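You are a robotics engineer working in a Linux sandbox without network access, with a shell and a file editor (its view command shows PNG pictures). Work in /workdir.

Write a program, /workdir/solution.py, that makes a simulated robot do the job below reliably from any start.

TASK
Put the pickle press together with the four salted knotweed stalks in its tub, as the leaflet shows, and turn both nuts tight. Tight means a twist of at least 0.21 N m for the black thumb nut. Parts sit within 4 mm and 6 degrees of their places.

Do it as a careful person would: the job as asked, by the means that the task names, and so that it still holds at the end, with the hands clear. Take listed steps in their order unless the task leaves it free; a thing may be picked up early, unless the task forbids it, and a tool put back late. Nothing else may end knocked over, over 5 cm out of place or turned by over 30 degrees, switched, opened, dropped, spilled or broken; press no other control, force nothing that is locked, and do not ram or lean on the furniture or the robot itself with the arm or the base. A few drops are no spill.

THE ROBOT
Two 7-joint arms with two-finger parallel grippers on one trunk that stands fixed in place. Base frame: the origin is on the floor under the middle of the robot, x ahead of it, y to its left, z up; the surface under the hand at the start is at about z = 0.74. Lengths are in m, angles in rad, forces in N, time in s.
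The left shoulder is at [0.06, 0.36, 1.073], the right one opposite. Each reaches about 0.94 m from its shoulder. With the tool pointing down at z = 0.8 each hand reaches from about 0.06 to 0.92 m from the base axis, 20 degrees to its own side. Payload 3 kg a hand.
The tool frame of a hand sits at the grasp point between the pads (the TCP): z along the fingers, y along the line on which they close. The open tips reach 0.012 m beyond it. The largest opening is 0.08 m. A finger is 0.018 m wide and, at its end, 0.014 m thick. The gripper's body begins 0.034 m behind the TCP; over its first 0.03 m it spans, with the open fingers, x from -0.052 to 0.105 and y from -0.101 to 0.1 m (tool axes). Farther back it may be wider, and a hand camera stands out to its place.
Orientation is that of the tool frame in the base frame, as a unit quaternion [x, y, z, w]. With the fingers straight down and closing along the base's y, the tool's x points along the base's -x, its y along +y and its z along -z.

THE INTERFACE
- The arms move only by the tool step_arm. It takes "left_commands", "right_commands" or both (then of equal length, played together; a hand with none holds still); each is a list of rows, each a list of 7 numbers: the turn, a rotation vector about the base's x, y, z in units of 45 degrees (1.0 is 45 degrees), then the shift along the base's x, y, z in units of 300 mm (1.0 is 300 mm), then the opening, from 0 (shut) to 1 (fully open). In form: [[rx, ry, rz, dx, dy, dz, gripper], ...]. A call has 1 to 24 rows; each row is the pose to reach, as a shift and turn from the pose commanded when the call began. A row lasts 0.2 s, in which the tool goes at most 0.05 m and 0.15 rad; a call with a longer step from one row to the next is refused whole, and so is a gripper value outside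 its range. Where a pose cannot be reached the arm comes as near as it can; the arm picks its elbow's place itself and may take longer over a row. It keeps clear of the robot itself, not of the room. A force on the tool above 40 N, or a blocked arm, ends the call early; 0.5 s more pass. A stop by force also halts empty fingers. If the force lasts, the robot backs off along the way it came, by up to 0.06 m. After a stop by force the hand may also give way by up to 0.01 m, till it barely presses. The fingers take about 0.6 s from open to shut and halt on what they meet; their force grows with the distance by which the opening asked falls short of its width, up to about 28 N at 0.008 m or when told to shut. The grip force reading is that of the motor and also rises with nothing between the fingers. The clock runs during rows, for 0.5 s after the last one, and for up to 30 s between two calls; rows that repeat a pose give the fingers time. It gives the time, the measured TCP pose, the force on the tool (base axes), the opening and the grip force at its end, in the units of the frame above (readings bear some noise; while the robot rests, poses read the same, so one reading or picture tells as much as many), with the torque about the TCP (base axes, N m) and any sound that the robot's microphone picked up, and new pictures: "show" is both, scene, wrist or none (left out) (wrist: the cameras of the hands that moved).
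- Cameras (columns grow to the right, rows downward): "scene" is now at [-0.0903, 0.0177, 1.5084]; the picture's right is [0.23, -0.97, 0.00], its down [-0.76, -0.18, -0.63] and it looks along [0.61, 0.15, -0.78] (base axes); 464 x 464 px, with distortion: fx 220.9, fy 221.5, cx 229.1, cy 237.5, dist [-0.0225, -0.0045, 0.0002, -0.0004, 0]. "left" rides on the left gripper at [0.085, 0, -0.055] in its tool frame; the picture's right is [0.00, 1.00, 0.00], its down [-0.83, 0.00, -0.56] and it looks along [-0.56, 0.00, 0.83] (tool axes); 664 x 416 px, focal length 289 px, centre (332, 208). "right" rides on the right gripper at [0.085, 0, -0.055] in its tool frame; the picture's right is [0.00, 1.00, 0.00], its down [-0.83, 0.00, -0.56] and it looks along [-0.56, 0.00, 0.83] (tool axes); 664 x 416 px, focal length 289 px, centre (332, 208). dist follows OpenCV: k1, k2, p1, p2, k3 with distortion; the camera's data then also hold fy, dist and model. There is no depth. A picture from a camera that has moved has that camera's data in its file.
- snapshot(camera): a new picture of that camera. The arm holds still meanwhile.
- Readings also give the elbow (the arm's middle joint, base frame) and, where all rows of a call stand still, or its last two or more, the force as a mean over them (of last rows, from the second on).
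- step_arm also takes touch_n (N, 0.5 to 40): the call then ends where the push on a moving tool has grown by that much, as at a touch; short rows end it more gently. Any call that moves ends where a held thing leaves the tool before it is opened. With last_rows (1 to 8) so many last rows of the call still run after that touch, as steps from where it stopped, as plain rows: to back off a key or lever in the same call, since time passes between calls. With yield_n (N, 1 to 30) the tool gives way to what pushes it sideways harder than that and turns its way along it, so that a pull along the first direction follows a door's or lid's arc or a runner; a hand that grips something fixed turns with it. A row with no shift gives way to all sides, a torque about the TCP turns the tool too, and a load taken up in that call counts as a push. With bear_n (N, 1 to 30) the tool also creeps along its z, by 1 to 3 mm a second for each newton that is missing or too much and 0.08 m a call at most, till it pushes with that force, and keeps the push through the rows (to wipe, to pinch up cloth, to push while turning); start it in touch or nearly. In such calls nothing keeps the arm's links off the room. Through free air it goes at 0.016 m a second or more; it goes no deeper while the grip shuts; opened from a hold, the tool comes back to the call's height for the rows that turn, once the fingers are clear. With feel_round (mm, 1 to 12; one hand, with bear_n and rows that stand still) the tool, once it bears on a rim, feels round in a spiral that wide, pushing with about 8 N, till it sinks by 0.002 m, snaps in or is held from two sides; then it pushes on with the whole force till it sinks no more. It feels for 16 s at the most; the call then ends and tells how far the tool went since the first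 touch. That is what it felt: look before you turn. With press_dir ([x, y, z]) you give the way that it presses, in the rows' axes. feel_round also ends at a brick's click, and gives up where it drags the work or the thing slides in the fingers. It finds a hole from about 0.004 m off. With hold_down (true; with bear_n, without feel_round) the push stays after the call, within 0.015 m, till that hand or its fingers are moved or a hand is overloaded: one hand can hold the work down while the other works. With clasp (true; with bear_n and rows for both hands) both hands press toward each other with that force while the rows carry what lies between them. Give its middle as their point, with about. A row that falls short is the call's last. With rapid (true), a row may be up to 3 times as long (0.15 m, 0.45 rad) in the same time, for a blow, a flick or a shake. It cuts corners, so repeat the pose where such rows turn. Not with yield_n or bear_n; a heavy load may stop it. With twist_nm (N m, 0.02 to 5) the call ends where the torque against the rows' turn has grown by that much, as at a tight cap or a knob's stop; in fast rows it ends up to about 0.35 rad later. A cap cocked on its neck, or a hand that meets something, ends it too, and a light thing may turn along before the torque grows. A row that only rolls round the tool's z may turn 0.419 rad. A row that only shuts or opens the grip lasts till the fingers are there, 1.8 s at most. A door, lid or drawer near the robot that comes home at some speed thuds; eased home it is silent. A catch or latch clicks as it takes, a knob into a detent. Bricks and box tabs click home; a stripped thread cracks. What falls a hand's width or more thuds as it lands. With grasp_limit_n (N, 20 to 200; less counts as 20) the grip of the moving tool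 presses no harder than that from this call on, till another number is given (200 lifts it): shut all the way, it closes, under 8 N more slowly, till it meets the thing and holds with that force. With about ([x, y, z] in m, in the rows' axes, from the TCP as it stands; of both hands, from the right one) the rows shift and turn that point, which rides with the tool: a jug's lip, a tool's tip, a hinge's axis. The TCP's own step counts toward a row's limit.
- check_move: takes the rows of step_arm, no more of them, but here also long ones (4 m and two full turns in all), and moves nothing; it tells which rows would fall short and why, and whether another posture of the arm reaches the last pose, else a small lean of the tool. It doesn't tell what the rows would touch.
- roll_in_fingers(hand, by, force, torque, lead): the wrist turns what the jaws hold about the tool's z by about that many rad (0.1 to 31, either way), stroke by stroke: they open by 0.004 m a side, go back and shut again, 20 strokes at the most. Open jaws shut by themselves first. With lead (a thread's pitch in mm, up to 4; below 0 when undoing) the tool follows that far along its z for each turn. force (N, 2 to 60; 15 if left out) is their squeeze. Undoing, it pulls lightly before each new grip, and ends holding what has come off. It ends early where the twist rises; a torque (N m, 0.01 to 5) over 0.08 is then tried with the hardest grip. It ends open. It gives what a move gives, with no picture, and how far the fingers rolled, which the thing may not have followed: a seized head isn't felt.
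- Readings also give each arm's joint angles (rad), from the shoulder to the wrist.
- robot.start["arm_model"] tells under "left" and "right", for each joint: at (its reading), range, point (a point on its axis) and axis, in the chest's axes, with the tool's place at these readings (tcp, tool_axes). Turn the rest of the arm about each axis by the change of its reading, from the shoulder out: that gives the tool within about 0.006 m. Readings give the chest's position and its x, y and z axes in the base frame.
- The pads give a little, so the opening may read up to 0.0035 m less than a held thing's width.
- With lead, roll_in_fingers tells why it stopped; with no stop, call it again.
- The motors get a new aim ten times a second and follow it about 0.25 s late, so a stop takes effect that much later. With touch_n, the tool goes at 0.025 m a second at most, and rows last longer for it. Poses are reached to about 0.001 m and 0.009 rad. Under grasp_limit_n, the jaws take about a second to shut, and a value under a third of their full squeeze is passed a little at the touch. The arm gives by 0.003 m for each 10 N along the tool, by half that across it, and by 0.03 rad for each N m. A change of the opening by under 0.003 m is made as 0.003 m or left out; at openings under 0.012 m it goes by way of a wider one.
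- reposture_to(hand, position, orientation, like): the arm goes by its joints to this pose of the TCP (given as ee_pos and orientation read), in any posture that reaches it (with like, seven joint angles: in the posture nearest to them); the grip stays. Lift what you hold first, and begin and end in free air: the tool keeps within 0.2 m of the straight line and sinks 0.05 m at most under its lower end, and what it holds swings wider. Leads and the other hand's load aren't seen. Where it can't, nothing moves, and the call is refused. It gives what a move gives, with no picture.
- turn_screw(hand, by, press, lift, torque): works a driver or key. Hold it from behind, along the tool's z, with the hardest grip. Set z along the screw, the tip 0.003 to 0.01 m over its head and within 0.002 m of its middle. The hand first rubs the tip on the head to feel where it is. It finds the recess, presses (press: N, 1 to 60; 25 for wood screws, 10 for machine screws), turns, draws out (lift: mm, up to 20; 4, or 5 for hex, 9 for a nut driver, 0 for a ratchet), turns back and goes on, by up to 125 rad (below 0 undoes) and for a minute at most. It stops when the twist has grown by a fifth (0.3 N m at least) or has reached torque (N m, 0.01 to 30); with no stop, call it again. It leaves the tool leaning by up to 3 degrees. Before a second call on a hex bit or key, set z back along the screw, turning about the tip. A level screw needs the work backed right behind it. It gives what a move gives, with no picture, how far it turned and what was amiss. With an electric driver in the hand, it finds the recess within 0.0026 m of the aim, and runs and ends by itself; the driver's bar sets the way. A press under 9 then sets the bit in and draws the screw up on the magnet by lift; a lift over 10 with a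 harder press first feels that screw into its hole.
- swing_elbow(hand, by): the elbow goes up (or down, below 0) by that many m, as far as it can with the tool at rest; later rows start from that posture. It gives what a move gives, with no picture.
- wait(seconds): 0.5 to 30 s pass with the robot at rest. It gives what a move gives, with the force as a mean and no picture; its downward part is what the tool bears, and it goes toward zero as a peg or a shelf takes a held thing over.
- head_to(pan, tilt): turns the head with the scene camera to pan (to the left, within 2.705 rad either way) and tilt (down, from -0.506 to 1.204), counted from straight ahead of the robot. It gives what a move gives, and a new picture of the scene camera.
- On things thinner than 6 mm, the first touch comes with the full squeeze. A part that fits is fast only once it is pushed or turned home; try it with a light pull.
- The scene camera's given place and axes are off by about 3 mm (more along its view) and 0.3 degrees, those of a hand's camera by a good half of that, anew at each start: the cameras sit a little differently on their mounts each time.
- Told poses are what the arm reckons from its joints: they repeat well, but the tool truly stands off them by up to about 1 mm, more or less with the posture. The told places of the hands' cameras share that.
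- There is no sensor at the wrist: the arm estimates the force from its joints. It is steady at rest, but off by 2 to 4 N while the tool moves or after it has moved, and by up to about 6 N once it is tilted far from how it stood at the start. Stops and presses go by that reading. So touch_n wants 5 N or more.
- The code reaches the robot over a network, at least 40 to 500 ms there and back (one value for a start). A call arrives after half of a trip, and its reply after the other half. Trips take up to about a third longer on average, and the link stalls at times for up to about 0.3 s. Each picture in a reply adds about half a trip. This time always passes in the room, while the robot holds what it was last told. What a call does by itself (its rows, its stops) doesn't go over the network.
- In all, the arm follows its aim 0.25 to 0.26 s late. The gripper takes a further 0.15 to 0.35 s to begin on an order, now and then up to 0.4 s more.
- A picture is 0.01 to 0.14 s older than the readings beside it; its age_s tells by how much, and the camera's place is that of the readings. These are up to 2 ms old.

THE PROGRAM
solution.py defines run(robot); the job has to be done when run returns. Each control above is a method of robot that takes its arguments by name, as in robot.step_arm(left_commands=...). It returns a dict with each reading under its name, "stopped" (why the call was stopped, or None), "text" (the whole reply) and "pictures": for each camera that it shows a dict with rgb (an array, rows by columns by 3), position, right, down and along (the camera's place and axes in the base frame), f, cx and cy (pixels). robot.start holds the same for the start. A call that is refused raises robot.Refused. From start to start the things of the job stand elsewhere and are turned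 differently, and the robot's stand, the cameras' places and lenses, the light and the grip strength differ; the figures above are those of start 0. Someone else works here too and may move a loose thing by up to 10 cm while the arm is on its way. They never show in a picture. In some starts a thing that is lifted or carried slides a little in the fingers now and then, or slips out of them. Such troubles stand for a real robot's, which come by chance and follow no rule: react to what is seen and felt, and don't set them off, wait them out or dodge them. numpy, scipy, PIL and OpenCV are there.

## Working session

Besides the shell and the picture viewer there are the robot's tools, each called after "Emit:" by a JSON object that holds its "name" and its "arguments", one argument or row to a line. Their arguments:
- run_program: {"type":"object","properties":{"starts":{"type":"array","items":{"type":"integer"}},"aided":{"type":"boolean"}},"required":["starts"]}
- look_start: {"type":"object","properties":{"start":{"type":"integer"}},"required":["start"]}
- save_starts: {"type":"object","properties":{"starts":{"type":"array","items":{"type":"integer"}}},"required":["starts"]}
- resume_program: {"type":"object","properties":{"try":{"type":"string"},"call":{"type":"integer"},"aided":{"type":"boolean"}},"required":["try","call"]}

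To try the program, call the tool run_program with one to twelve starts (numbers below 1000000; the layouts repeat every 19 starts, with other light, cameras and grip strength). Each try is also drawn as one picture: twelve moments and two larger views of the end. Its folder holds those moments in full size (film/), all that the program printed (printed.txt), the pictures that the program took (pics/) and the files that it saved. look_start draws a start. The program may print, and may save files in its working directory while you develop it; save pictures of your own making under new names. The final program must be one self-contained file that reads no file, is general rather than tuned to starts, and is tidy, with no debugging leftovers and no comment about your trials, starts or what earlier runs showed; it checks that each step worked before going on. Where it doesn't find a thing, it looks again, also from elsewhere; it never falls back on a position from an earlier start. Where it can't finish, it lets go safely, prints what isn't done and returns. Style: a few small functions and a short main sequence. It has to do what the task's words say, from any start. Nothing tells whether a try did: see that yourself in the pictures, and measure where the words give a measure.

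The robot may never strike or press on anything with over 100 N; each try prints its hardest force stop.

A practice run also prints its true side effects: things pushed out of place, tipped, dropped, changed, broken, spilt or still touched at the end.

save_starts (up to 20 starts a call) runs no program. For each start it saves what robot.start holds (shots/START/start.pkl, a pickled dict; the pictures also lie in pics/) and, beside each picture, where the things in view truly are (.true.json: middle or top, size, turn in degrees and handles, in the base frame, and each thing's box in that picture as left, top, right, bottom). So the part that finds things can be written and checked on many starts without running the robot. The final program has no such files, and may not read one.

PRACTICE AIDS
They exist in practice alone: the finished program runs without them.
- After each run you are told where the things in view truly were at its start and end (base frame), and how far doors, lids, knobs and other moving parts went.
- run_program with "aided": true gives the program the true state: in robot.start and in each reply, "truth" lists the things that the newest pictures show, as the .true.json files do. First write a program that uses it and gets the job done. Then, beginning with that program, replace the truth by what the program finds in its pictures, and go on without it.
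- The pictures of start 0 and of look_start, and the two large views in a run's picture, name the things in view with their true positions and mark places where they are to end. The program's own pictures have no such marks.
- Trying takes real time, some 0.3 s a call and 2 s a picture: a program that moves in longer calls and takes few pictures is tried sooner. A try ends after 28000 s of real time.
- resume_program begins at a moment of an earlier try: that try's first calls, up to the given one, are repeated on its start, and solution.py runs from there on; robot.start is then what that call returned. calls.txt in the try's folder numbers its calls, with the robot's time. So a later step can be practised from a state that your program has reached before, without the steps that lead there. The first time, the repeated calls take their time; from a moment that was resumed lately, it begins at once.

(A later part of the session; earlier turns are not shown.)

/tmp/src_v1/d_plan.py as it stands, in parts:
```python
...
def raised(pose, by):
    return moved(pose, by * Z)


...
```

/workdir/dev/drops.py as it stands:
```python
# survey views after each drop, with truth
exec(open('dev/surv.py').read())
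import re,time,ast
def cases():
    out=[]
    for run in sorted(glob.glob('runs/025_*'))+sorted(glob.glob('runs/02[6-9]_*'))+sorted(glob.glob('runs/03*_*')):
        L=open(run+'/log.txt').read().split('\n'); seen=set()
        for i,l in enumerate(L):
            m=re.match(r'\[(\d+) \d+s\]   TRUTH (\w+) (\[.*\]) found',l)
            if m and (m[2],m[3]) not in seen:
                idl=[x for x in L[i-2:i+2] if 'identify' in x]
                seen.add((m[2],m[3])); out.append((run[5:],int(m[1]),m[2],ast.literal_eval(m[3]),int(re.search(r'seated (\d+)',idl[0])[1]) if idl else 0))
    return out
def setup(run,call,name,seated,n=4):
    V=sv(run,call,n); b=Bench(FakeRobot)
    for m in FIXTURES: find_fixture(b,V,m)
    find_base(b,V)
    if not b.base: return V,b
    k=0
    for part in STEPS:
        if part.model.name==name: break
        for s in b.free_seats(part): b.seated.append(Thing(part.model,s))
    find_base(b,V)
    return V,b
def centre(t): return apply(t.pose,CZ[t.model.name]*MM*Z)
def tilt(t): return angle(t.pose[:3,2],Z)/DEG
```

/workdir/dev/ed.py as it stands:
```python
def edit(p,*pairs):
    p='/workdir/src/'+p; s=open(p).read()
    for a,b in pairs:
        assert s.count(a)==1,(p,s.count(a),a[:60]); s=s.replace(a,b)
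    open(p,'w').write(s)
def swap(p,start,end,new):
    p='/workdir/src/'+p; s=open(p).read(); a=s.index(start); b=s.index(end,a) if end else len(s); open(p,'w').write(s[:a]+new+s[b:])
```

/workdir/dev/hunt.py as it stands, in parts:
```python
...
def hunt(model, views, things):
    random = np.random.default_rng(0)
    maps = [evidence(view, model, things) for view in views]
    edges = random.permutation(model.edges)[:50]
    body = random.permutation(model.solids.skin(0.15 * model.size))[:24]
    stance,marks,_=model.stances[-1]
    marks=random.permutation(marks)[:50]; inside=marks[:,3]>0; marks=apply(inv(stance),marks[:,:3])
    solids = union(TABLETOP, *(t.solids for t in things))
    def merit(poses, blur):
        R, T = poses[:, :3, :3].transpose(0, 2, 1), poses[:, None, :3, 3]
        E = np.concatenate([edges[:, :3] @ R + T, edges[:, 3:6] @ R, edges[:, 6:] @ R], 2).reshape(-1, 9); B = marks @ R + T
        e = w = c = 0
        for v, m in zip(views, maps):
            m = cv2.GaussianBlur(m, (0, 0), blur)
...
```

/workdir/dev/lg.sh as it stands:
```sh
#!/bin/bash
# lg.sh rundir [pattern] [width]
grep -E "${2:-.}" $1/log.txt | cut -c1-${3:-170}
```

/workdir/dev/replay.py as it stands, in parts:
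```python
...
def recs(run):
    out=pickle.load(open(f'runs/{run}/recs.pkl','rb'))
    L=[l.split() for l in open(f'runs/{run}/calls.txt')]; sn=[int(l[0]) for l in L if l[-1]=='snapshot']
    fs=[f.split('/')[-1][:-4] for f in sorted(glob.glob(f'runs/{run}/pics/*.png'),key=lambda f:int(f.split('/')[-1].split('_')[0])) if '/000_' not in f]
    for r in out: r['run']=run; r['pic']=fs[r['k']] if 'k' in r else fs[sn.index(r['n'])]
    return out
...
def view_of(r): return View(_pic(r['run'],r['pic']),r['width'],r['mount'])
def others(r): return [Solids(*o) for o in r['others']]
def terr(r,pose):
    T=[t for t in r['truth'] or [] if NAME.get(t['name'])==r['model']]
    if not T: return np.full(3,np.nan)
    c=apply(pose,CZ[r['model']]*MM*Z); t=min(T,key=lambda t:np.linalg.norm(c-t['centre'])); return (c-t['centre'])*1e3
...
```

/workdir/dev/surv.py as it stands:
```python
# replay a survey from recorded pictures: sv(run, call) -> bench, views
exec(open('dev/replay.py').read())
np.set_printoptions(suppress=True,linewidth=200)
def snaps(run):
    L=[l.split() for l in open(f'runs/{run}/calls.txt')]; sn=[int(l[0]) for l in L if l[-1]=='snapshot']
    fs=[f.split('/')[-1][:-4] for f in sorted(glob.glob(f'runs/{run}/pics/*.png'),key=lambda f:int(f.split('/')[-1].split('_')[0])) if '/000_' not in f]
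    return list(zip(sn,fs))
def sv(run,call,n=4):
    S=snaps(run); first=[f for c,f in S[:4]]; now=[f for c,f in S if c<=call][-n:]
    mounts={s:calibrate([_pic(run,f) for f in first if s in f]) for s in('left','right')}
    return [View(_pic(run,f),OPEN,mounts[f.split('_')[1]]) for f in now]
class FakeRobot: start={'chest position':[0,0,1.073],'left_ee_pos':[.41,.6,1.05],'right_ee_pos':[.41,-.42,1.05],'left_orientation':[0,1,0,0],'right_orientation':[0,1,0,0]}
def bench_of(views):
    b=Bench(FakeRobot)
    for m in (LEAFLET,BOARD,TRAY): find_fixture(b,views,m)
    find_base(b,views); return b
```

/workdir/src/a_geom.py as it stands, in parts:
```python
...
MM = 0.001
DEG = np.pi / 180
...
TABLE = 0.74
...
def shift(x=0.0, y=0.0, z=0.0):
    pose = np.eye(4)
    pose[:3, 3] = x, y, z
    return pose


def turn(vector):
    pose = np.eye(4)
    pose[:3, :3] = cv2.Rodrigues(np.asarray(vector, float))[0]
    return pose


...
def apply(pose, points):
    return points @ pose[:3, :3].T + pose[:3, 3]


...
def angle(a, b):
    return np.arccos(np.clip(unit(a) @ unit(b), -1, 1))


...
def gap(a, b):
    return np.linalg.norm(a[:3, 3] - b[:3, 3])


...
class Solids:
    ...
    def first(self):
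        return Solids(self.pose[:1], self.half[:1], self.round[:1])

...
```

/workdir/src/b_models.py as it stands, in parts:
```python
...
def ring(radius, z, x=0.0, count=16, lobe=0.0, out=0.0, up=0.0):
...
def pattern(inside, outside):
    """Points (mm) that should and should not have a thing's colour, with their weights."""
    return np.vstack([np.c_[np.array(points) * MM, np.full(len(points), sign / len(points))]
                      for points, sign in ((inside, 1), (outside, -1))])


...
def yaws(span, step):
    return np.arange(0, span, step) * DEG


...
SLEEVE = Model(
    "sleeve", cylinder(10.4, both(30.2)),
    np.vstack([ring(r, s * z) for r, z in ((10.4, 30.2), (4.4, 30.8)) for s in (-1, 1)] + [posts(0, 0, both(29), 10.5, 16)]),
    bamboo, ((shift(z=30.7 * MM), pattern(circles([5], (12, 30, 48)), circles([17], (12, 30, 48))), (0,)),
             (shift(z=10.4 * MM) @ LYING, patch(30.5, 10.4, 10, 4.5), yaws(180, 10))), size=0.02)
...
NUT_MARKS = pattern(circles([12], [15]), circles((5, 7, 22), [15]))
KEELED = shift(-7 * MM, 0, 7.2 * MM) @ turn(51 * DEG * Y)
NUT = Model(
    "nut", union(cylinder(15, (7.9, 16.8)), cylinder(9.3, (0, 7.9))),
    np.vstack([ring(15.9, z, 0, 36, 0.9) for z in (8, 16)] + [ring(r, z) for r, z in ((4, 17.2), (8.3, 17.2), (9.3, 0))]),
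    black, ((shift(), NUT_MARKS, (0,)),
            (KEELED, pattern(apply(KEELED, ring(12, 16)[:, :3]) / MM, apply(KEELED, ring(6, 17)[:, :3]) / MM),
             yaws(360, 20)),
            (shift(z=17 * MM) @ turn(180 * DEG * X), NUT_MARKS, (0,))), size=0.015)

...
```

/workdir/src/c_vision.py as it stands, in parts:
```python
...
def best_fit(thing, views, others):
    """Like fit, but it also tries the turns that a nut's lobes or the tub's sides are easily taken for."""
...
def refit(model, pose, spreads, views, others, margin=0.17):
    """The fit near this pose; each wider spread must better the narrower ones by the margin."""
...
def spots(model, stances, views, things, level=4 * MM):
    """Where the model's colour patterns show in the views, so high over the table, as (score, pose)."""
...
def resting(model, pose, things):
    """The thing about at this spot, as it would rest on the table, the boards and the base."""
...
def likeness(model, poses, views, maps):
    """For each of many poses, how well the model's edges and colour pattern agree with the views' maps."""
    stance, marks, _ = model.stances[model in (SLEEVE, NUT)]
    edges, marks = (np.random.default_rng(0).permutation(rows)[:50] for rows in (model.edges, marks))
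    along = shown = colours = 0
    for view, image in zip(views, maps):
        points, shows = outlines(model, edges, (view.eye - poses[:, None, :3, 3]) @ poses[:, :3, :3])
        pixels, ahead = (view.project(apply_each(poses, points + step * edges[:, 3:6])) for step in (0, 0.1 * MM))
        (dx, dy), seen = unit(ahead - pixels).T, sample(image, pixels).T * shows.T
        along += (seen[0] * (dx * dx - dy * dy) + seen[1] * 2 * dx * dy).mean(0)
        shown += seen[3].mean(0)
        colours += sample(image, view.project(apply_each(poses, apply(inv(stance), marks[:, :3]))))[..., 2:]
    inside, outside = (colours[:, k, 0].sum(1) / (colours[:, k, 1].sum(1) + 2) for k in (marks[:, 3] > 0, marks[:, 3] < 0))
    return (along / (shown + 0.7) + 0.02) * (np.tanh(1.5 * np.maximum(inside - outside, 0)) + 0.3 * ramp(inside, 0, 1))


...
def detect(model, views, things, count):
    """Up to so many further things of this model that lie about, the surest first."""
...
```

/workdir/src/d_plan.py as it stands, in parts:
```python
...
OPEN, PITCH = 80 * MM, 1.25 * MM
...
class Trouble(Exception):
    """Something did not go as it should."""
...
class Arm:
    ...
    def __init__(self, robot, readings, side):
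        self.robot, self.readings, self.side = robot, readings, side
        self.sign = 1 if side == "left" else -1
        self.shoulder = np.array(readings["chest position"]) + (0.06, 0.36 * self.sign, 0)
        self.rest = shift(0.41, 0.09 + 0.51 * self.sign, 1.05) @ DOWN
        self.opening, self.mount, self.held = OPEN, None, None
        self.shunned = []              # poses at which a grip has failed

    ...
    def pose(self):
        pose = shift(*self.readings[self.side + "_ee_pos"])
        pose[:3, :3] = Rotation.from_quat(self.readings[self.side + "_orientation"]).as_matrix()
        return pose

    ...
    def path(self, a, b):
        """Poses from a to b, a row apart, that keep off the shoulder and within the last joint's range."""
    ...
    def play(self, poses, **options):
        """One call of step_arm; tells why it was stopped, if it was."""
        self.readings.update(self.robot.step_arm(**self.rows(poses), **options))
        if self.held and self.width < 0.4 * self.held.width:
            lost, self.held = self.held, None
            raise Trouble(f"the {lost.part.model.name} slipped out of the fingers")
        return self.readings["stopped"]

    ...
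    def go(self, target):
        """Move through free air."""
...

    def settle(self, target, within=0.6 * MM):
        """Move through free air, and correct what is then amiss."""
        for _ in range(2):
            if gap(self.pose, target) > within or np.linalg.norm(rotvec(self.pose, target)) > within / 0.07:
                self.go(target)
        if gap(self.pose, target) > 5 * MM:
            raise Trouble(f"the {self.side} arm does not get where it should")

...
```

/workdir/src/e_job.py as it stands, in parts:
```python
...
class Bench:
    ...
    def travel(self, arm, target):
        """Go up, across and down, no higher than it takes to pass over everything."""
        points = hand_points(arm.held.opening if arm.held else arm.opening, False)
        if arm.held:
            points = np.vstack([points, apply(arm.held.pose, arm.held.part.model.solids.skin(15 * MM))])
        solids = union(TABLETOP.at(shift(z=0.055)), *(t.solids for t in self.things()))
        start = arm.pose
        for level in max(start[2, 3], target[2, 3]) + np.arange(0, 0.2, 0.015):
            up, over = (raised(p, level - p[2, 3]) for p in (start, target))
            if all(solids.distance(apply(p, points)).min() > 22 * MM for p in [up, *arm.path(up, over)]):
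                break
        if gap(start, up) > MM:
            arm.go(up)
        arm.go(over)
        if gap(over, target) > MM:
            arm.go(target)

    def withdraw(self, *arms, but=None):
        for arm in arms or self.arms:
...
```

```bash
cd /workdir && cp -r src /tmp/src_v4a && python3 - <<'EOF'
exec(open('dev/ed.py').read())
edit('d_plan.py',
('''        self.opening, self.mount, self.held = OPEN, None, None
''','''        self.posture = list(readings[side + "_joint angles"])
        self.opening, self.mount, self.held = OPEN, None, None
'''),
('''    def settle(self, target, within=0.6 * MM):''','''    def unwind(self):
        """Rise, and go by the joints to the place of rest, in a posture like the first."""
        self.play(self.path(self.pose, raised(self.pose, max(0.0, TABLE + 0.27 - self.pose[2, 3]))))
        self.readings.update(self.robot.reposture_to(
            hand=self.side, position=self.rest[:3, 3].tolist(), orientation=[0, 1, 0, 0], like=self.posture))

    def settle(self, target, within=0.6 * MM):'''))
edit('e_job.py',
('''        arm.go(over)
        if gap(over, target) > MM:''','''        arm.go(over)
        if gap(arm.pose, over) > 25 * MM:
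            arm.unwind()
            raise Trouble(f"the {arm.side} arm had come to the end of a joint's range")
        if gap(over, target) > MM:'''))
edit('b_models.py',
('''    black, ((shift(), NUT_MARKS, (0,)),
            (KEELED, pattern(apply(KEELED, ring(12, 16)[:, :3]) / MM, apply(KEELED, ring(6, 17)[:, :3]) / MM),
             yaws(360, 20)),
            (shift(z=17 * MM) @ turn(180 * DEG * X), NUT_MARKS, (0,))), size=0.015)''',
'''    black, ((shift(), NUT_MARKS, (0,)), (shift(z=17 * MM) @ turn(180 * DEG * X), NUT_MARKS, (0,)),
            (KEELED, pattern(apply(KEELED, ring(12, 16)[:, :3]) / MM, apply(KEELED, ring(6, 17)[:, :3]) / MM),
             yaws(360, 20))), size=0.015)'''))
edit('c_vision.py',('model.stances[model in (SLEEVE, NUT)]','model.stances[-1]'))
EOF
sed -i "s/class FakeRobot: start={/class FakeRobot: start={'left_joint angles':[0]*7,'right_joint angles':[0]*7,/" dev/surv.py
cat dev/replay.py; grep -n "nut" runs/026_start11/log.txt | cut -c1-200 | head -30; grep -n "nut" runs/026_start13/log.txt | cut -c1-200 | head -40
```

```text
import sys,pickle,glob; sys.path[:0]=['dev','.']
from data import *; from build import source; import draw
exec(source('f'))
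MOD={m.name:m for m in [*COUNTS,*FIXTURES,BASE]}
CZ=dict(base=58,plate=17.6,bar=7.9,grid=9.5,tub=22.5,stalk=0,sleeve=0,nut=8.5)
def recs(run):
    out=pickle.load(open(f'runs/{run}/recs.pkl','rb'))
    L=[l.split() for l in open(f'runs/{run}/calls.txt')]; sn=[int(l[0]) for l in L if l[-1]=='snapshot']
    fs=[f.split('/')[-1][:-4] for f in sorted(glob.glob(f'runs/{run}/pics/*.png'),key=lambda f:int(f.split('/')[-1].split('_')[0])) if '/000_' not in f]
    for r in out: r['run']=run; r['pic']=fs[r['k']] if 'k' in r else fs[sn.index(r['n'])]
    return out
@lru_cache(30)
def _pic(run,name): return pic(f"runs/{run}/pics/{name}.png")
def view_of(r): return View(_pic(r['run'],r['pic']),r['width'],r['mount'])
def others(r): return [Solids(*o) for o in r['others']]
def terr(r,pose):
    T=[t for t in r['truth'] or [] if NAME.get(t['name'])==r['model']]
    if not T: return np.full(3,np.nan)
    c=apply(pose,CZ[r['model']]*MM*Z); t=min(T,key=lambda t:np.linalg.norm(c-t['centre'])); return (c-t['centre'])*1e3
def show(rs,cols=4,size=380,f='/workdir/v/s0.png',key='out',**k):
    ims=[]
    for r in rs:
        im=draw.overlay(globals(),view_of(r),Thing(MOD[r['model']],r[key],None,r['match']),others(r),size=size,**k); cv2.putText(im,f"{r['run'][-7:]} {r['n']}",(3,30),0,.45,(255,255,0),1); ims.append(im)
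    draw.sheet(ims,cols,f)
3:[12 12s] identify True lea0.75 pic0.73 fit0.92 pla0.84 bar0.84 gri0.96 tub0.83 sta0.87 sta0.82 sta0.77 sta0.75 nut0.89 nut0.87 sle0.88 sle0.86 seated 0 | sleeveerr[ 3.4  1.9 -5.9] yaw170
61:[124 150s] identify True lea0.76 pic0.80 fit0.91 pla0.82 bar0.86 sta0.87 sta0.76 nut0.88 nut0.87 sle0.92 sle0.87 seated 4 | 
70:[152 198s] identify False lea0.85 pic0.83 fit0.90 pla0.80 bar0.87 sta0.83 nut0.86 nut0.84 sle0.92 sle0.88 seated 4 | 
74:[158 212s] identify False lea0.88 pic0.81 fit0.87 pla0.81 bar0.88 sta0.80 nut0.86 nut0.84 sle0.91 sle0.88 seated 4 | 
79:[164 228s] identify True lea0.87 pic0.76 fit0.84 pla0.81 bar0.89 sta0.80 nut0.85 nut0.83 sle0.86 sle0.87 seated 5 | stalkerr[-2.5  3.8 -0.2] yaw-93
150:[282 388s] PICK nut right at [ 0.514 -0.176  0.749] g[0] cost 0.1 lean 0,0
151:[285 391s]  refit nut m0.93 d[-0.1 -0.1 -0. ] r[ 0.   0.  -0.8] err[-1.5 -0.2  0. ] yaw-91
153:[292 398s] DROP nut [0.4806, -0.0394, 0.8986]
154:[292 401s] TROUBLE the nut slipped out of the fingers
156:[306 419s] identify True lea0.75 pic0.95 fit0.89 nut0.88 nut0.74 seated 10 | stalkerr[-1.3  4.  -0.2] yaw-92
157:[306 419s]   TRUTH nut [([0.495, -0.117, 0.748], 180, [0.74, 0.757]), ([0.464, -0.172, 0.757], 0, [0.749, 0.766])] found [[0.462, -0.172, 0.749], [0.494, -0.118, 0.74]]
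158:[309 432s] PICK nut right at [ 0.462 -0.172  0.749] g[0] cost 0.1 lean 0,0
159:[312 436s]  refit nut m0.93 d[ 0.2 -0.7 -0.1] r[ 0.   0.  -0.2] err[-1.5 -1.2  0.3] yaw40
161:[320 446s]  refit nut held m0.87 d[0.7 0.3 0.4] r[ 0.1 -0.4  0.1] err[-1.2  0.2 -0.3] yaw28
164:[322 448s]  refit nut held m0.90 d[0.2 0.1 0. ] r[ 0.1 -0.2  0.6] err[-0.9 -0.2 -1. ] yaw28
171:[329 456s]  refit nut m0.93 d[0.2 0.3 0. ] r[0.1 0.2 0.2] err[-1.  -0.6  0. ] yaw27
172:[330 456s] PICK nut right at [ 0.494 -0.118  0.74 ] g[5] cost 1.5 lean 0,0
173:[333 460s]  refit nut m0.63/0.64 d[ 1.   0.2 -0.2] r[ 0.2  0.3 -0.7] err[-0.3 -0.7  0.2] yaw127
175:[341 470s]  refit nut held m0.53/0.57 d[-0.1 -0.3 -0.2] r[ -0.   -0.3 -12.7] err[-0.9 -0.3 -0.7] yaw88
178:[343 472s]  refit nut held m0.53/0.57 d[0.1 0.4 0. ] r[ 0.6 -0.2 13.2] err[ 0.1 -0.4 -0.9] yaw100
185:[350 479s]  refit nut m0.39/0.55 d[-1.7 -4.  -6.1] r[-1.  -0.9 -1.3] err[-3.  -4.6  1. ] yaw87
186:[350 479s] TROUBLE the nut does not seem to sit in its place
189:[374 519s]  fallen nut 0.67 [ 0.639 -0.013  0.83 ] tilt 1 err[-0.8 -0.1 -7.8] yaw87
190:[374 519s] identify True lea0.79 pic0.85 fit0.85 nut0.67 seated 11 | nuterr[-0.8 -0.1 -7.8] yaw87 stalkerr[-0.6  4.  -0.2] yaw-92
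191:[377 543s] PICK nut right at [ 0.639 -0.013  0.83 ] g[5] cost 1.7 lean 1,0
192:[380 546s]  refit nut m0.78/0.77 d[-0.2 -0.1 -0.1] r[-0.1 -0.1 -0.3] err[-1.  -0.2 -7.9] yaw87
194:[388 554s]  refit nut held m0.72/0.61 d[ 0.4 -0.   0.2] r[-0.1 -0.2 -0.5] err[-0.9 -0.3 -7.4] yaw87
197:[390 555s]  refit nut held m0.70/0.71 d[ 0.2 -0.   0. ] r[-0.  -0.2  0.2] err[-0.5  0.2 -8. ] yaw88
203:[397 562s]  refit nut m0.41/0.60 d[-0.9  0.8 -3.9] r[ 1.3 -4.4  6.8] err[-2.6  0.5  3.3] yaw87
204:[397 562s] TROUBLE the nut does not seem to sit in its place
1:[11 10s] identify True lea0.77 pic0.79 fit0.97 pla0.94 bar0.81 gri0.96 tub0.90 sta0.79 sta0.80 sta0.79 sta0.79 nut0.92 nut0.88 sle0.87 sle0.82 seated 0 | 
39:[98 125s] identify False lea0.79 pic0.82 fit0.95 pla0.96 bar0.81 sta0.81 sta0.82 sta0.77 nut0.91 nut0.87 sle0.88 sle0.85 seated 2 | 
42:[104 140s] identify False lea0.79 pic0.86 fit0.84 pla0.89 bar0.79 sta0.82 sta0.81 sta0.75 nut0.84 nut0.80 sle0.87 sle0.86 seated 2 | 
46:[110 158s] identify True lea0.80 pic0.86 fit0.81 pla0.80 bar0.79 sta0.82 sta0.83 sta0.77 nut0.84 nut0.84 sle0.86 sle0.82 sta0.79 seated 2 | 
81:[182 274s] identify False lea0.78 pic0.74 fit0.96 pla0.96 bar0.80 sta0.80 nut0.92 nut0.88 sle0.88 sle0.85 seated 4 | 
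85:[188 288s] identify False lea0.79 pic0.82 fit0.83 pla0.89 bar0.79 sta0.80 nut0.84 nut0.82 sle0.87 sle0.85 seated 4 | 
90:[194 303s] identify True lea0.78 pic0.83 fit0.81 pla0.82 bar0.80 sta0.83 nut0.84 nut0.83 sle0.85 sle0.82 sta0.79 seated 4 | 
109:[230 371s] identify False lea0.79 pic0.82 fit0.95 pla0.95 bar0.85 nut0.92 nut0.87 sle0.88 sle0.88 seated 5 | 
113:[236 383s] identify False lea0.80 pic0.84 fit0.82 pla0.89 bar0.83 nut0.85 nut0.80 sle0.87 sle0.86 seated 5 | 
118:[242 396s] identify True lea0.78 pic0.85 fit0.80 pla0.79 bar0.83 nut0.85 nut0.82 sle0.87 sle0.81 sta0.80 seated 5 | 
137:[277 456s] identify True lea0.77 pic0.85 fit0.95 pla0.97 bar0.79 nut0.91 nut0.88 sle0.87 sle0.82 seated 6 | 
172:[353 554s] identify True lea0.78 pic0.77 fit0.96 bar0.86 nut0.91 nut0.87 sle0.75 seated 8 | 
187:[395 617s] identify False lea0.70 pic0.77 fit0.71 bar0.72 nut0.92 sle0.89 seated 8 | 
189:[401 631s] identify False lea0.72 pic0.77 fit0.69 bar0.71 nut0.85 sle0.90 seated 8 | 
191:[407 646s]  fallen nut 0.62 [ 0.264 -0.133  0.74 ] tilt 4 err[-0.5  1.3  0.1] yaw-173
192:[407 646s] identify True lea0.76 pic0.77 fit0.69 bar0.72 nut0.82 sle0.82 nut0.62 seated 8 | 
200:[429 698s] identify False lea0.76 pic0.77 fit0.73 bar0.69 nut0.74 sle0.84 seated 8 | 
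202:[435 713s] identify False lea0.78 pic0.77 fit0.71 bar0.70 nut0.73 sle0.85 seated 8 | tuberr[ 0.4  3.2 -0.2] yaw85 griderr[ 1.5  3.2 -0.4] yaw85 stalkerr[ 1.7  4.2 -0.2] yaw175
204:[440 730s]  fallen nut 0.67 [ 0.267 -0.13   0.744] tilt 23 err[0.8 1.5 3.4] yaw-173
205:[440 730s] identify True lea0.79 pic0.77 fit0.69 bar0.70 nut0.74 sle0.79 nut0.67 seated 8 | nuterr[0.8 1.5 3.4] yaw-173
215:[467 794s] identify False lea0.74 pic0.77 fit0.70 bar0.71 nut0.71 sle0.88 seated 8 | 
217:[473 814s]  fallen nut 0.63 [ 0.26  -0.126  0.736] tilt 30 err[-3.   5.1 -4.7] yaw-173
218:[473 814s] identify True lea0.77 pic0.77 fit0.69 bar0.72 nut0.71 sle0.82 nut0.63 seated 8 | nuterr[-3.   5.1 -4.7] yaw-173
226:[495 867s] identify False lea0.70 pic0.77 fit0.75 bar0.70 nut0.73 sle0.90 seated 8 | 
228:[501 880s] identify True lea0.72 pic0.77 fit0.72 bar0.70 nut0.73 nut0.72 sle0.90 seated 8 | 
236:[523 921s] identify False lea0.75 pic0.77 fit0.74 bar0.66 nut0.87 sle0.87 seated 8 | 
239:[529 933s] identify True lea0.79 pic0.77 fit0.72 bar0.66 nut0.84 nut0.68 sle0.87 seated 8 | 
275:[586 1016s] PICK nut right at [ 0.354 -0.21   0.749] g[0] cost 0.3 lean 1,0
294:[617 1046s] identify True lea0.79 pic0.77 fit0.78 nut0.88 nut0.68 seated 10 | nuterr[0.4 3.1 4.4] yaw135
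296:[623 1058s] PICK nut right at [ 0.265 -0.134  0.74 ] g[2] cost 0.8 lean 12,12
297:[626 1064s]  refit nut m0.88 d[-0.2  0.1 -0. ] r[-0.1  0.   0.4] err[-0.1  0.6  0.5] yaw-173
299:[633 1072s] DROP nut [0.2655, -0.1346, 0.9002]
300:[633 1075s] TROUBLE the nut slipped out of the fingers
302:[647 1089s]  propped nut 0.66->0.74 d[ 0.7 -0.4 -9.4] r[ -1.9 -31.7  59.5] err[0.  3.5 4.3] yaw135 err[ 0.4  3.2 -5.1] yaw135
303:[647 1089s] identify True lea0.80 pic0.77 fit0.79 nut0.89 nut0.74 seated 10 | nuterr[ 0.4  3.2 -5.1] yaw135
304:[647 1089s]   TRUTH nut [([0.354, -0.211, 0.757], 0, [0.749, 0.766]), ([0.267, -0.133, 0.748], 0, [0.74, 0.757])] found [[0.267, -0.133, 0.74], [0.355, -0.204, 0.744]]
305:[650 1100s] PICK nut right at [ 0.355 -0.204  0.744] g[4] cost 4.7 lean 2,25
306:[653 1105s]  refit nut m0.49/0.54 d[0.1 4.1 0.6] r[-0.1  0.4 -0.2] err[ 0.6  7.3 -4.6] yaw135
307:[653 1105s] TROUBLE the nut is not where it was
309:[665 1118s] identify True lea0.79 pic0.77 fit0.79 nut0.88 nut0.70 seated 10 | nuterr[0.5 3.4 4.7] yaw135
```

```bash
cd /workdir && cat > dev/t_nut.py <<'EOF'
exec(open('dev/drops.py').read())
import sys
CASES=[('026_start11',306,4),('026_start13',395,4),('026_start13',429,4),('026_start13',467,4),('026_start13',495,4),('026_start13',523,4),('026_start13',617,4),('026_start13',647,4),('026_start13',665,4)]
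CASES+=[(r,c,4) for r,c,name,T,s in cases() if name=='nut' and r[:3]=='025']
ims=[]
for run,call,n in CASES[int(sys.argv[1])::2]:
    V,b=setup(run,call,'nut',0,n)
    things=b.things(); others_=[t.solids for t in things if not t.model.clear]
    print(run,call)
    S=spots(NUT,NUT.stances,V,things)
    for score,pose in S[:9]:
        g=resting(NUT,pose,things); t=best_fit(g,V,others_)
        print(f'   score {score:.2f} match {t.match:.2f} merit {score*t.match:.2f} c{centre(t).round(3)} tilt {tilt(t):.0f}')
EOF
(python3 dev/t_nut.py 0 > /tmp/n0.txt & python3 dev/t_nut.py 1 > /tmp/n1.txt; wait); cat /tmp/n0.txt /tmp/n1.txt | awk '!/merit 0.[012]/'
```

```text
Traceback (most recent call last):
  File "/workdir/dev/t_nut.py", line 4, in <module>
    CASES+=[(r,c,4) for r,c,name,T,s in cases() if name=='nut' and r[:3]=='025']
                                        ~~~~~^^
  File "<string>", line 7, in cases
FileNotFoundError: [Errno 2] No such file or directory: 'runs/027_start13/log.txt'
Traceback (most recent call last):
  File "/workdir/dev/t_nut.py", line 4, in <module>
    CASES+=[(r,c,4) for r,c,name,T,s in cases() if name=='nut' and r[:3]=='025']
                                        ~~~~~^^
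  File "<string>", line 7, in cases
FileNotFoundError: [Errno 2] No such file or directory: 'runs/027_start13/log.txt'
```

```bash
cd /workdir && sed -i "s/^        L=open(run+'\/log.txt')/        if not glob.glob(run+'\/log.txt'): continue\n        L=open(run+'\/log.txt')/" dev/drops.py && (python3 dev/t_nut.py 0 > /tmp/n0.txt & python3 dev/t_nut.py 1 > /tmp/n1.txt; wait); cat /tmp/n0.txt /tmp/n1.txt | awk '!/merit 0.[012]/'
```

```text
026_start11 306
   score 0.93 match 0.88 merit 0.82 c[ 0.462 -0.172  0.757] tilt 0
   score 0.89 match 0.71 merit 0.63 c[ 0.494 -0.118  0.748] tilt 0
   score 0.86 match 0.66 merit 0.57 c[ 0.462 -0.172  0.757] tilt 180
   score 0.82 match 0.72 merit 0.59 c[ 0.494 -0.118  0.748] tilt 179
   score 0.80 match 0.64 merit 0.51 c[ 0.468 -0.172  0.761] tilt 51
   score 0.78 match 0.61 merit 0.47 c[ 0.455 -0.173  0.761] tilt 51
   score 0.77 match 0.52 merit 0.41 c[ 0.493 -0.122  0.752] tilt 48
026_start13 429
   score 0.60 match 0.52 merit 0.31 c[ 0.261 -0.129  0.752] tilt 51
   score 0.56 match 0.86 merit 0.48 c[ 0.354 -0.21   0.749] tilt 0
   score 0.52 match 0.72 merit 0.37 c[ 0.354 -0.211  0.748] tilt 180
   score 0.49 match 0.61 merit 0.30 c[ 0.265 -0.134  0.748] tilt 0
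026_start13 495
   score 0.87 match 0.73 merit 0.64 c[ 0.265 -0.134  0.748] tilt 0
   score 0.81 match 0.59 merit 0.47 c[ 0.26  -0.131  0.752] tilt 51
   score 0.80 match 0.61 merit 0.49 c[ 0.27  -0.136  0.748] tilt 180
   score 0.54 match 0.66 merit 0.35 c[ 0.354 -0.21   0.757] tilt 0
   score 0.49 match 0.62 merit 0.30 c[ 0.354 -0.21   0.757] tilt 178
026_start13 617
   score 0.94 match 0.88 merit 0.82 c[ 0.265 -0.134  0.748] tilt 0
   score 0.86 match 0.72 merit 0.62 c[ 0.263 -0.133  0.748] tilt 180
   score 0.83 match 0.65 merit 0.55 c[ 0.262 -0.13   0.752] tilt 51
   score 0.65 match 0.57 merit 0.37 c[ 0.354 -0.211  0.758] tilt 1
   score 0.63 match 0.65 merit 0.41 c[ 0.354 -0.208  0.761] tilt 26
   score 0.59 match 0.60 merit 0.36 c[ 0.354 -0.21   0.758] tilt 178
026_start13 665
   score 0.95 match 0.88 merit 0.84 c[ 0.267 -0.133  0.748] tilt 0
   score 0.87 match 0.74 merit 0.64 c[ 0.265 -0.131  0.748] tilt 180
   score 0.83 match 0.73 merit 0.61 c[ 0.262 -0.13   0.752] tilt 51
   score 0.65 match 0.60 merit 0.39 c[ 0.354 -0.21   0.758] tilt 1
   score 0.64 match 0.66 merit 0.43 c[ 0.354 -0.208  0.762] tilt 26
   score 0.59 match 0.60 merit 0.35 c[ 0.353 -0.21   0.758] tilt 178
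025_start4 508
   score 0.91 match 0.70 merit 0.64 c[ 0.281 -0.158  0.748] tilt 0
   score 0.88 match 0.84 merit 0.75 c[ 0.239 -0.212  0.748] tilt 0
   score 0.84 match 0.83 merit 0.69 c[ 0.28  -0.157  0.748] tilt 180
   score 0.81 match 0.70 merit 0.57 c[ 0.237 -0.212  0.748] tilt 180
   score 0.81 match 0.68 merit 0.55 c[ 0.234 -0.208  0.752] tilt 51
   score 0.77 match 0.73 merit 0.56 c[ 0.28  -0.157  0.752] tilt 51
   score 0.75 match 0.59 merit 0.45 c[ 0.25  -0.213  0.749] tilt 66
   score 0.70 match 0.63 merit 0.44 c[ 0.319 -0.104  0.772] tilt 51
   score 0.66 match 0.59 merit 0.39 c[ 0.322 -0.106  0.768] tilt 0
026_start13 395
   score 0.64 match 0.50 merit 0.32 c[ 0.263 -0.135  0.752] tilt 51
   score 0.58 match 0.92 merit 0.54 c[ 0.354 -0.21   0.757] tilt 0
   score 0.54 match 0.85 merit 0.46 c[ 0.354 -0.21   0.757] tilt 180
026_start13 467
   score 0.72 match 0.50 merit 0.36 c[ 0.354 -0.21   0.749] tilt 0
   score 0.68 match 0.48 merit 0.32 c[ 0.263 -0.135  0.752] tilt 51
   score 0.67 match 0.47 merit 0.32 c[ 0.353 -0.21   0.748] tilt 180
   score 0.62 match 0.48 merit 0.30 c[ 0.352 -0.206  0.753] tilt 51
   score 0.57 match 0.69 merit 0.39 c[ 0.265 -0.134  0.748] tilt 0
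026_start13 523
   score 0.94 match 0.87 merit 0.82 c[ 0.265 -0.134  0.748] tilt 0
   score 0.86 match 0.73 merit 0.63 c[ 0.263 -0.133  0.748] tilt 180
   score 0.83 match 0.65 merit 0.54 c[ 0.263 -0.129  0.752] tilt 51
   score 0.59 match 0.58 merit 0.35 c[ 0.354 -0.21   0.749] tilt 0
   score 0.55 match 0.54 merit 0.30 c[ 0.354 -0.211  0.748] tilt 180
026_start13 647
   score 0.95 match 0.89 merit 0.84 c[ 0.267 -0.133  0.748] tilt 0
   score 0.87 match 0.73 merit 0.64 c[ 0.265 -0.131  0.748] tilt 180
   score 0.83 match 0.72 merit 0.60 c[ 0.263 -0.13   0.752] tilt 51
   score 0.66 match 0.61 merit 0.40 c[ 0.354 -0.211  0.758] tilt 1
   score 0.65 match 0.63 merit 0.40 c[ 0.354 -0.207  0.761] tilt 27
   score 0.61 match 0.58 merit 0.35 c[ 0.354 -0.21   0.758] tilt 177
025_start1 407
   score 0.95 match 0.89 merit 0.85 c[ 0.377 -0.248  0.758] tilt 0
   score 0.91 match 0.88 merit 0.80 c[ 0.24  -0.231  0.749] tilt 0
   score 0.87 match 0.79 merit 0.69 c[ 0.377 -0.249  0.757] tilt 180
   score 0.84 match 0.77 merit 0.65 c[ 0.238 -0.232  0.747] tilt 175
   score 0.82 match 0.71 merit 0.59 c[ 0.235 -0.234  0.752] tilt 51
   score 0.78 match 0.61 merit 0.48 c[ 0.38  -0.248  0.761] tilt 51
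```

```bash
cd /workdir && python3 - <<'EOF'
exec(open('dev/ed.py').read())
edit('b_models.py',('''[ring(r, z) for r, z in ((4, 17.2), (8.3, 17.2), (9.3, 0))]),''','''[ring(r, z) for r, z in ((4, 17.2), (8.3, 17.2), (9.3, 0), (4, 0))]),'''))
EOF
cat > dev/t_nut2.py <<'EOF'
exec(open('dev/surv.py').read())
import sys
FLIP=shift(z=17*MM)@turn(180*DEG*X)
for run in sorted(r[5:] for r in glob.glob('runs/02[1456]_*'))[int(sys.argv[1])::2]:
    try: R=recs(run)
    except Exception as e: continue
    for r in R:
        if r['model']=='nut' and r['others'] and r['pose'][2,3]<0.8 and len(r['spreads'])==2:
            v=view_of(r); a=refit(NUT,r['pose'],r['spreads'],[v],others(r)); b=refit(NUT,r['pose']@FLIP,r['spreads'],[v],others(r))
            T=[t for t in r['truth'] or [] if NAME.get(t['name'])=='nut']; t=min(T,key=lambda t:np.linalg.norm(r['pose'][:3,3]-t['centre']))
            print(run,r['n'],f"tilt {angle(r['pose'][:3,2],Z)/DEG:.0f} true {t['tilt']} as-is {a.match:.2f} flipped {b.match:.2f}",flush=True)
EOF
(python3 dev/t_nut2.py 0 > /tmp/n0.txt & python3 dev/t_nut2.py 1 > /tmp/n1.txt; wait); cat /tmp/n0.txt /tmp/n1.txt
```

```text
021_start21 365 tilt 0 true 0 as-is 0.92 flipped 0.50
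021_start21 403 tilt 50 true 51 as-is 0.82 flipped 0.52
021_start21 422 tilt 0 true 0 as-is 0.90 flipped 0.52
021_start29 297 tilt 0 true 0 as-is 0.95 flipped 0.56
021_start29 319 tilt 0 true 0 as-is 0.87 flipped 0.66
021_start29 339 tilt 0 true 0 as-is 0.93 flipped 0.55
021_start32 244 tilt 0 true 0 as-is 0.95 flipped 0.61
021_start32 266 tilt 0 true 0 as-is 0.89 flipped 0.55
021_start36 247 tilt 0 true 0 as-is 0.91 flipped 0.56
021_start36 266 tilt 0 true 0 as-is 0.88 flipped 0.54
021_start38 256 tilt 0 true 0 as-is 0.94 flipped 0.53
021_start38 278 tilt 0 true 0 as-is 0.94 flipped 0.53
024_start29 337 tilt 0 true 0 as-is 0.91 flipped 0.53
024_start29 360 tilt 0 true 0 as-is 0.89 flipped 0.72
024_start29 380 tilt 0 true 0 as-is 0.92 flipped 0.57
024_start40 265 tilt 0 true 0 as-is 0.91 flipped 0.51
024_start40 293 tilt 50 true 51 as-is 0.84 flipped 0.56
024_start40 312 tilt 0 true 0 as-is 0.91 flipped 0.55
025_start0 370 tilt 0 true 0 as-is 0.93 flipped 0.54
025_start4 486 tilt 0 true 0 as-is 0.94 flipped 0.54
025_start4 515 tilt 0 true 0 as-is 0.82 flipped 0.54
026_start14 503 tilt 0 true 0 as-is 0.96 flipped 0.53
026_start14 524 tilt 0 true 0 as-is 0.91 flipped 0.52
021_start26 243 tilt 0 true 0 as-is 0.92 flipped 0.50
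021_start26 263 tilt 0 true 0 as-is 0.94 flipped 0.52
021_start30 239 tilt 0 true 0 as-is 0.95 flipped 0.55
021_start30 259 tilt 0 true 0 as-is 0.94 flipped 0.55
021_start35 271 tilt 0 true 0 as-is 0.93 flipped 0.52
021_start35 291 tilt 0 true 0 as-is 0.94 flipped 0.51
021_start37 258 tilt 0 true 0 as-is 0.95 flipped 0.54
021_start37 278 tilt 0 true 0 as-is 0.92 flipped 0.55
021_start39 302 tilt 0 true 0 as-is 0.92 flipped 0.54
021_start39 331 tilt 0 true 0 as-is 0.91 flipped 0.54
024_start32 266 tilt 0 true 0 as-is 0.93 flipped 0.60
024_start32 287 tilt 0 true 0 as-is 0.89 flipped 0.57
024_start41 251 tilt 0 true 0 as-is 0.93 flipped 0.54
024_start41 272 tilt 0 true 0 as-is 0.90 flipped 0.52
025_start1 386 tilt 0 true 0 as-is 0.91 flipped 0.61
025_start1 413 tilt 0 true 0 as-is 0.90 flipped 0.59
025_start1 435 tilt 0 true 0 as-is 0.90 flipped 0.59
025_start3 379 tilt 0 true 0 as-is 0.95 flipped 0.53
025_start3 399 tilt 0 true 0 as-is 0.93 flipped 0.54
026_start11 285 tilt 0 true 0 as-is 0.93 flipped 0.52
026_start11 312 tilt 0 true 0 as-is 0.93 flipped 0.52
026_start11 333 tilt 0 true 180 as-is 0.63 flipped 0.80
026_start13 626 tilt 0 true 0 as-is 0.88 flipped 0.53
026_start13 653 tilt 26 true 0 as-is 0.49 flipped 0.41
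026_start13 674 tilt 0 true 0 as-is 0.88 flipped 0.55
026_start13 697 tilt 26 true 0 as-is 0.50 flipped 0.50
026_start13 716 tilt 26 true 0 as-is 0.51 flipped 0.50
026_start13 806 tilt 123 true 0 as-is 0.31 flipped 0.27
026_start15 312 tilt 0 true 0 as-is 0.89 flipped 0.52
026_start15 332 tilt 0 true 0 as-is 0.90 flipped 0.52
```

```bash
cd /workdir && cat > dev/t_nut3.py <<'EOF'
exec(open('dev/drops.py').read())
for run,call,sc in (('026_start11',333,306),('026_start13',653,647),('026_start13',697,665),('026_start13',716,665),('021_start21',403,12),('024_start40',293,12)):
    r=[r for r in recs(run) if r['n']==call and r['model']=='nut'][0]
    V=sv(run,sc,4); b=bench_of(V); v=view_of(r); t0=time.time()
    F=detect(NUT,[v],b.things(),2)
    print(run,call,round(r['match'],2),[(round(t.match,2),round(tilt(t)),terr(r,t.pose).round(1),round(gap(t.pose,r['pose'])*1e3)) for t in F],round(time.time()-t0,1))
EOF
python3 dev/t_nut3.py
```

```text
026_start11 333 0.63 [(np.float64(0.81), 179, array([-0.2, -1.4,  0.8]), 17)] 1.1
026_start13 653 0.49 [(np.float64(0.87), 0, array([0.1, 0.1, 0.4]), 8), (np.float64(0.77), 0, array([ 0.5, -0.7,  0.6]), 112)] 1.0
026_start13 697 0.5 [(np.float64(0.91), 0, array([-0.3,  0.3,  0.6]), 9)] 1.1
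026_start13 716 0.51 [(np.float64(0.89), 0, array([-0.3,  0.7,  0.6]), 8)] 1.2
021_start21 403 0.82 [(np.float64(0.62), 0, array([-8.7, -2.3, -3.5]), 18)] 1.2
024_start40 293 0.84 [(np.float64(0.86), 51, array([-1.8,  0.4,  0.5]), 2)] 1.5
```

```bash
cd /workdir && for r in runs/01[5-9]_* runs/02[0-4]_*; do [ -f $r/log.txt ] && echo "$r $(grep -E 'TROUBLE' $r/log.txt | head -3 | cut -c1-75 | tr '\n' '|') $(tail -1 $r/printed.txt | cut -c1-25)"; done | cut -c6-260
```

```text
019_start19 [156 177s] TROUBLE the plate slipped out of the fingers| The press is put together
019_start28  The press is put together
019_start32 [338 403s] TROUBLE the bar does not go into its place|[726 889s] TROUBLE the fingers missed a nut| The press is put together
019_start33  The press is put together
021_start21 [76 86s] TROUBLE the tub does not go into its place| The press is put together
021_start26  The press is put together
021_start29 [321 414s] TROUBLE the left arm does not get where it should| The press is put together
021_start30  The press is put together
021_start32 [427 565s] TROUBLE the right arm was stopped: stopped in row 1 (right hand)| The press is put together
021_start35 [150 196s] TROUBLE the stalk does not sit in its place|[163 214s] TROUBLE no stalk can be taken| The press is put together
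021_start36  The press is put together
021_start37 [18 28s] TROUBLE the tub is not where it was| The press is put together
021_start38  The press is put together
021_start39 [206 228s] TROUBLE the sleeve slipped out of the fingers| The press is put together
024_start29 [70 93s] TROUBLE the grid slipped out of the fingers|[362 478s] TROUBLE the left arm does not get where it should| The press is put together
024_start32  The press is put together
024_start37 [44 59s] TROUBLE the grid is not where it was|[117 148s] TROUBLE the grid does not go into its place|[195 237s] TROUBLE the grid does not go into its place| Not done: fitting the gri
024_start38 [50 73s] TROUBLE the grid slipped out of the fingers|[76 124s] TROUBLE no grid can be taken|[100 187s] TROUBLE no grid can be taken| Not done: fitting the gri
024_start40  The press is put together
024_start41  The press is put together
```

```bash
cd /workdir && dev/lg.sh runs/026_start8 'TROUBLE|recheck|fallen|propped|TRUTH|DROP' 200 | head -30
```

```text
[125 182s] DROP stalk [0.5142, 0.1044, 0.9071]
[125 186s] TROUBLE the stalk slipped out of the fingers
[139 207s]  recheck stalk m0.69/0.82 d[ 0.1 -1.6  2.8] r[-0.   0.3 -0.3] err[ 1.6 -2.4  2.8] yaw-178
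[139 207s]  recheck stalk m0.74/0.79 d[-0.2  1.1  4.8] r[-0.1  0.2 -0. ] err[1.2 0.2 4.8] yaw2
[139 207s]   TRUTH stalk [([0.511, 0.039, 0.776], 8, [0.767, 0.786]), ([0.512, 0.013, 0.776], 8, [0.767, 0.786]), ([0.56, 0.234, 0.757], 5, [0.748, 0.767]), ([0.515, 0.168, 0.757], 8, [0.748, 0.767])]
[153 241s] DROP stalk [0.5484, 0.165, 0.9066]
[153 244s] TROUBLE the stalk slipped out of the fingers
[167 263s]  recheck stalk m0.91 d[0.1 0.7 0.2] r[-0.   0.1 -0.2] err[ 1.5 -0.1  0.1] yaw-178
[167 263s]   TRUTH stalk [([0.511, 0.039, 0.776], 8, [0.767, 0.786]), ([0.512, 0.013, 0.776], 8, [0.767, 0.786]), ([0.561, 0.203, 0.757], 113, [0.746, 0.769]), ([0.512, 0.114, 0.748], 21, [0.737, 0.75
[173 279s]  recheck stalk m0.73/0.79 d[ 0.4 -1.3  2.8] r[ 0.1  0.  -0. ] err[ 1.8 -2.3  2.9] yaw-178
[173 279s]   TRUTH stalk [([0.511, 0.039, 0.776], 8, [0.767, 0.786]), ([0.512, 0.013, 0.776], 8, [0.767, 0.786]), ([0.561, 0.203, 0.757], 113, [0.746, 0.769]), ([0.512, 0.114, 0.748], 21, [0.737, 0.75
[179 296s]  recheck stalk m0.78/0.70 d[0.  0.6 0.5] r[ 0.  -0.3 -0.3] err[ 1.3 -0.5  0.6] yaw-178
[179 296s]  fallen stalk 0.73 [0.513 0.014 0.778] tilt 91 err[1.1 0.9 2.4] yaw2
[179 296s]   TRUTH stalk [([0.511, 0.039, 0.776], 8, [0.767, 0.786]), ([0.512, 0.013, 0.776], 8, [0.767, 0.786]), ([0.561, 0.203, 0.757], 113, [0.746, 0.769]), ([0.512, 0.114, 0.748], 21, [0.737, 0.75
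[193 344s] DROP stalk [0.5488, 0.1506, 0.9099]
[193 347s] TROUBLE the stalk slipped out of the fingers
[207 367s]  recheck stalk m0.89 d[0.1 0.6 0.3] r[-0.   0.2 -0.1] err[ 1.6 -0.1  0.2] yaw-178
[207 367s]   TRUTH stalk [([0.511, 0.039, 0.776], 8, [0.767, 0.786]), ([0.512, 0.013, 0.776], 8, [0.767, 0.786]), ([0.554, 0.179, 0.759], 113, [0.745, 0.772]), ([0.512, 0.114, 0.748], 21, [0.737, 0.75
[213 382s]  recheck stalk m0.70/0.76 d[ 0.5 -1.4  2.9] r[-0.1 -0.  -0. ] err[ 1.8 -2.3  3.1] yaw-178
[213 382s]   TRUTH stalk [([0.511, 0.039, 0.776], 8, [0.767, 0.786]), ([0.512, 0.013, 0.776], 8, [0.767, 0.786]), ([0.554, 0.179, 0.759], 113, [0.745, 0.772]), ([0.512, 0.114, 0.748], 21, [0.737, 0.75
[219 400s]  recheck stalk m0.79/0.65 d[0.2 0.7 0.4] r[-0.  -0.1  0.1] err[ 1.5 -0.3  0.6] yaw-178
[219 400s]  fallen stalk 0.76 [0.513 0.013 0.778] tilt 93 err[1.1 0.5 2.2] yaw2
[219 400s]   TRUTH stalk [([0.511, 0.039, 0.776], 8, [0.767, 0.786]), ([0.512, 0.013, 0.776], 8, [0.767, 0.786]), ([0.554, 0.179, 0.759], 113, [0.745, 0.772]), ([0.512, 0.114, 0.748], 21, [0.737, 0.75
[265 489s] TROUBLE no stalk can be taken
[278 514s]  recheck stalk m0.87 d[0.1 0.9 0.4] r[-0.  -0.  -0.2] err[ 1.6 -0.3  0.2] yaw-178
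[278 514s]  recheck stalk m0.82 d[0.3 0.1 0.5] r[-0.   0.1 -0. ] err[ 1.2 -0.1  0.7] yaw-178
[278 514s]  recheck stalk m0.89 d[-0.1  0.6  0.4] r[ 0.   0.  -0.4] err[ 1.1 -0.5  0.4] yaw2
[284 530s]  recheck stalk m0.71/0.76 d[ 0.5 -1.   2.8] r[-0.4 -0.1 -0. ] err[ 1.8 -2.4  3.1] yaw-178
[284 530s]  recheck stalk m0.78/0.70 d[0.3 0.2 0.5] r[ 0.  -0.1  0. ] err[ 1.3 -0.2  0.5] yaw-178
[284 530s]  recheck stalk m0.85 d[-0.1  0.9  0.3] r[ 0.  -0.2 -0.3] err[ 1.1 -0.5  0.5] yaw2
```

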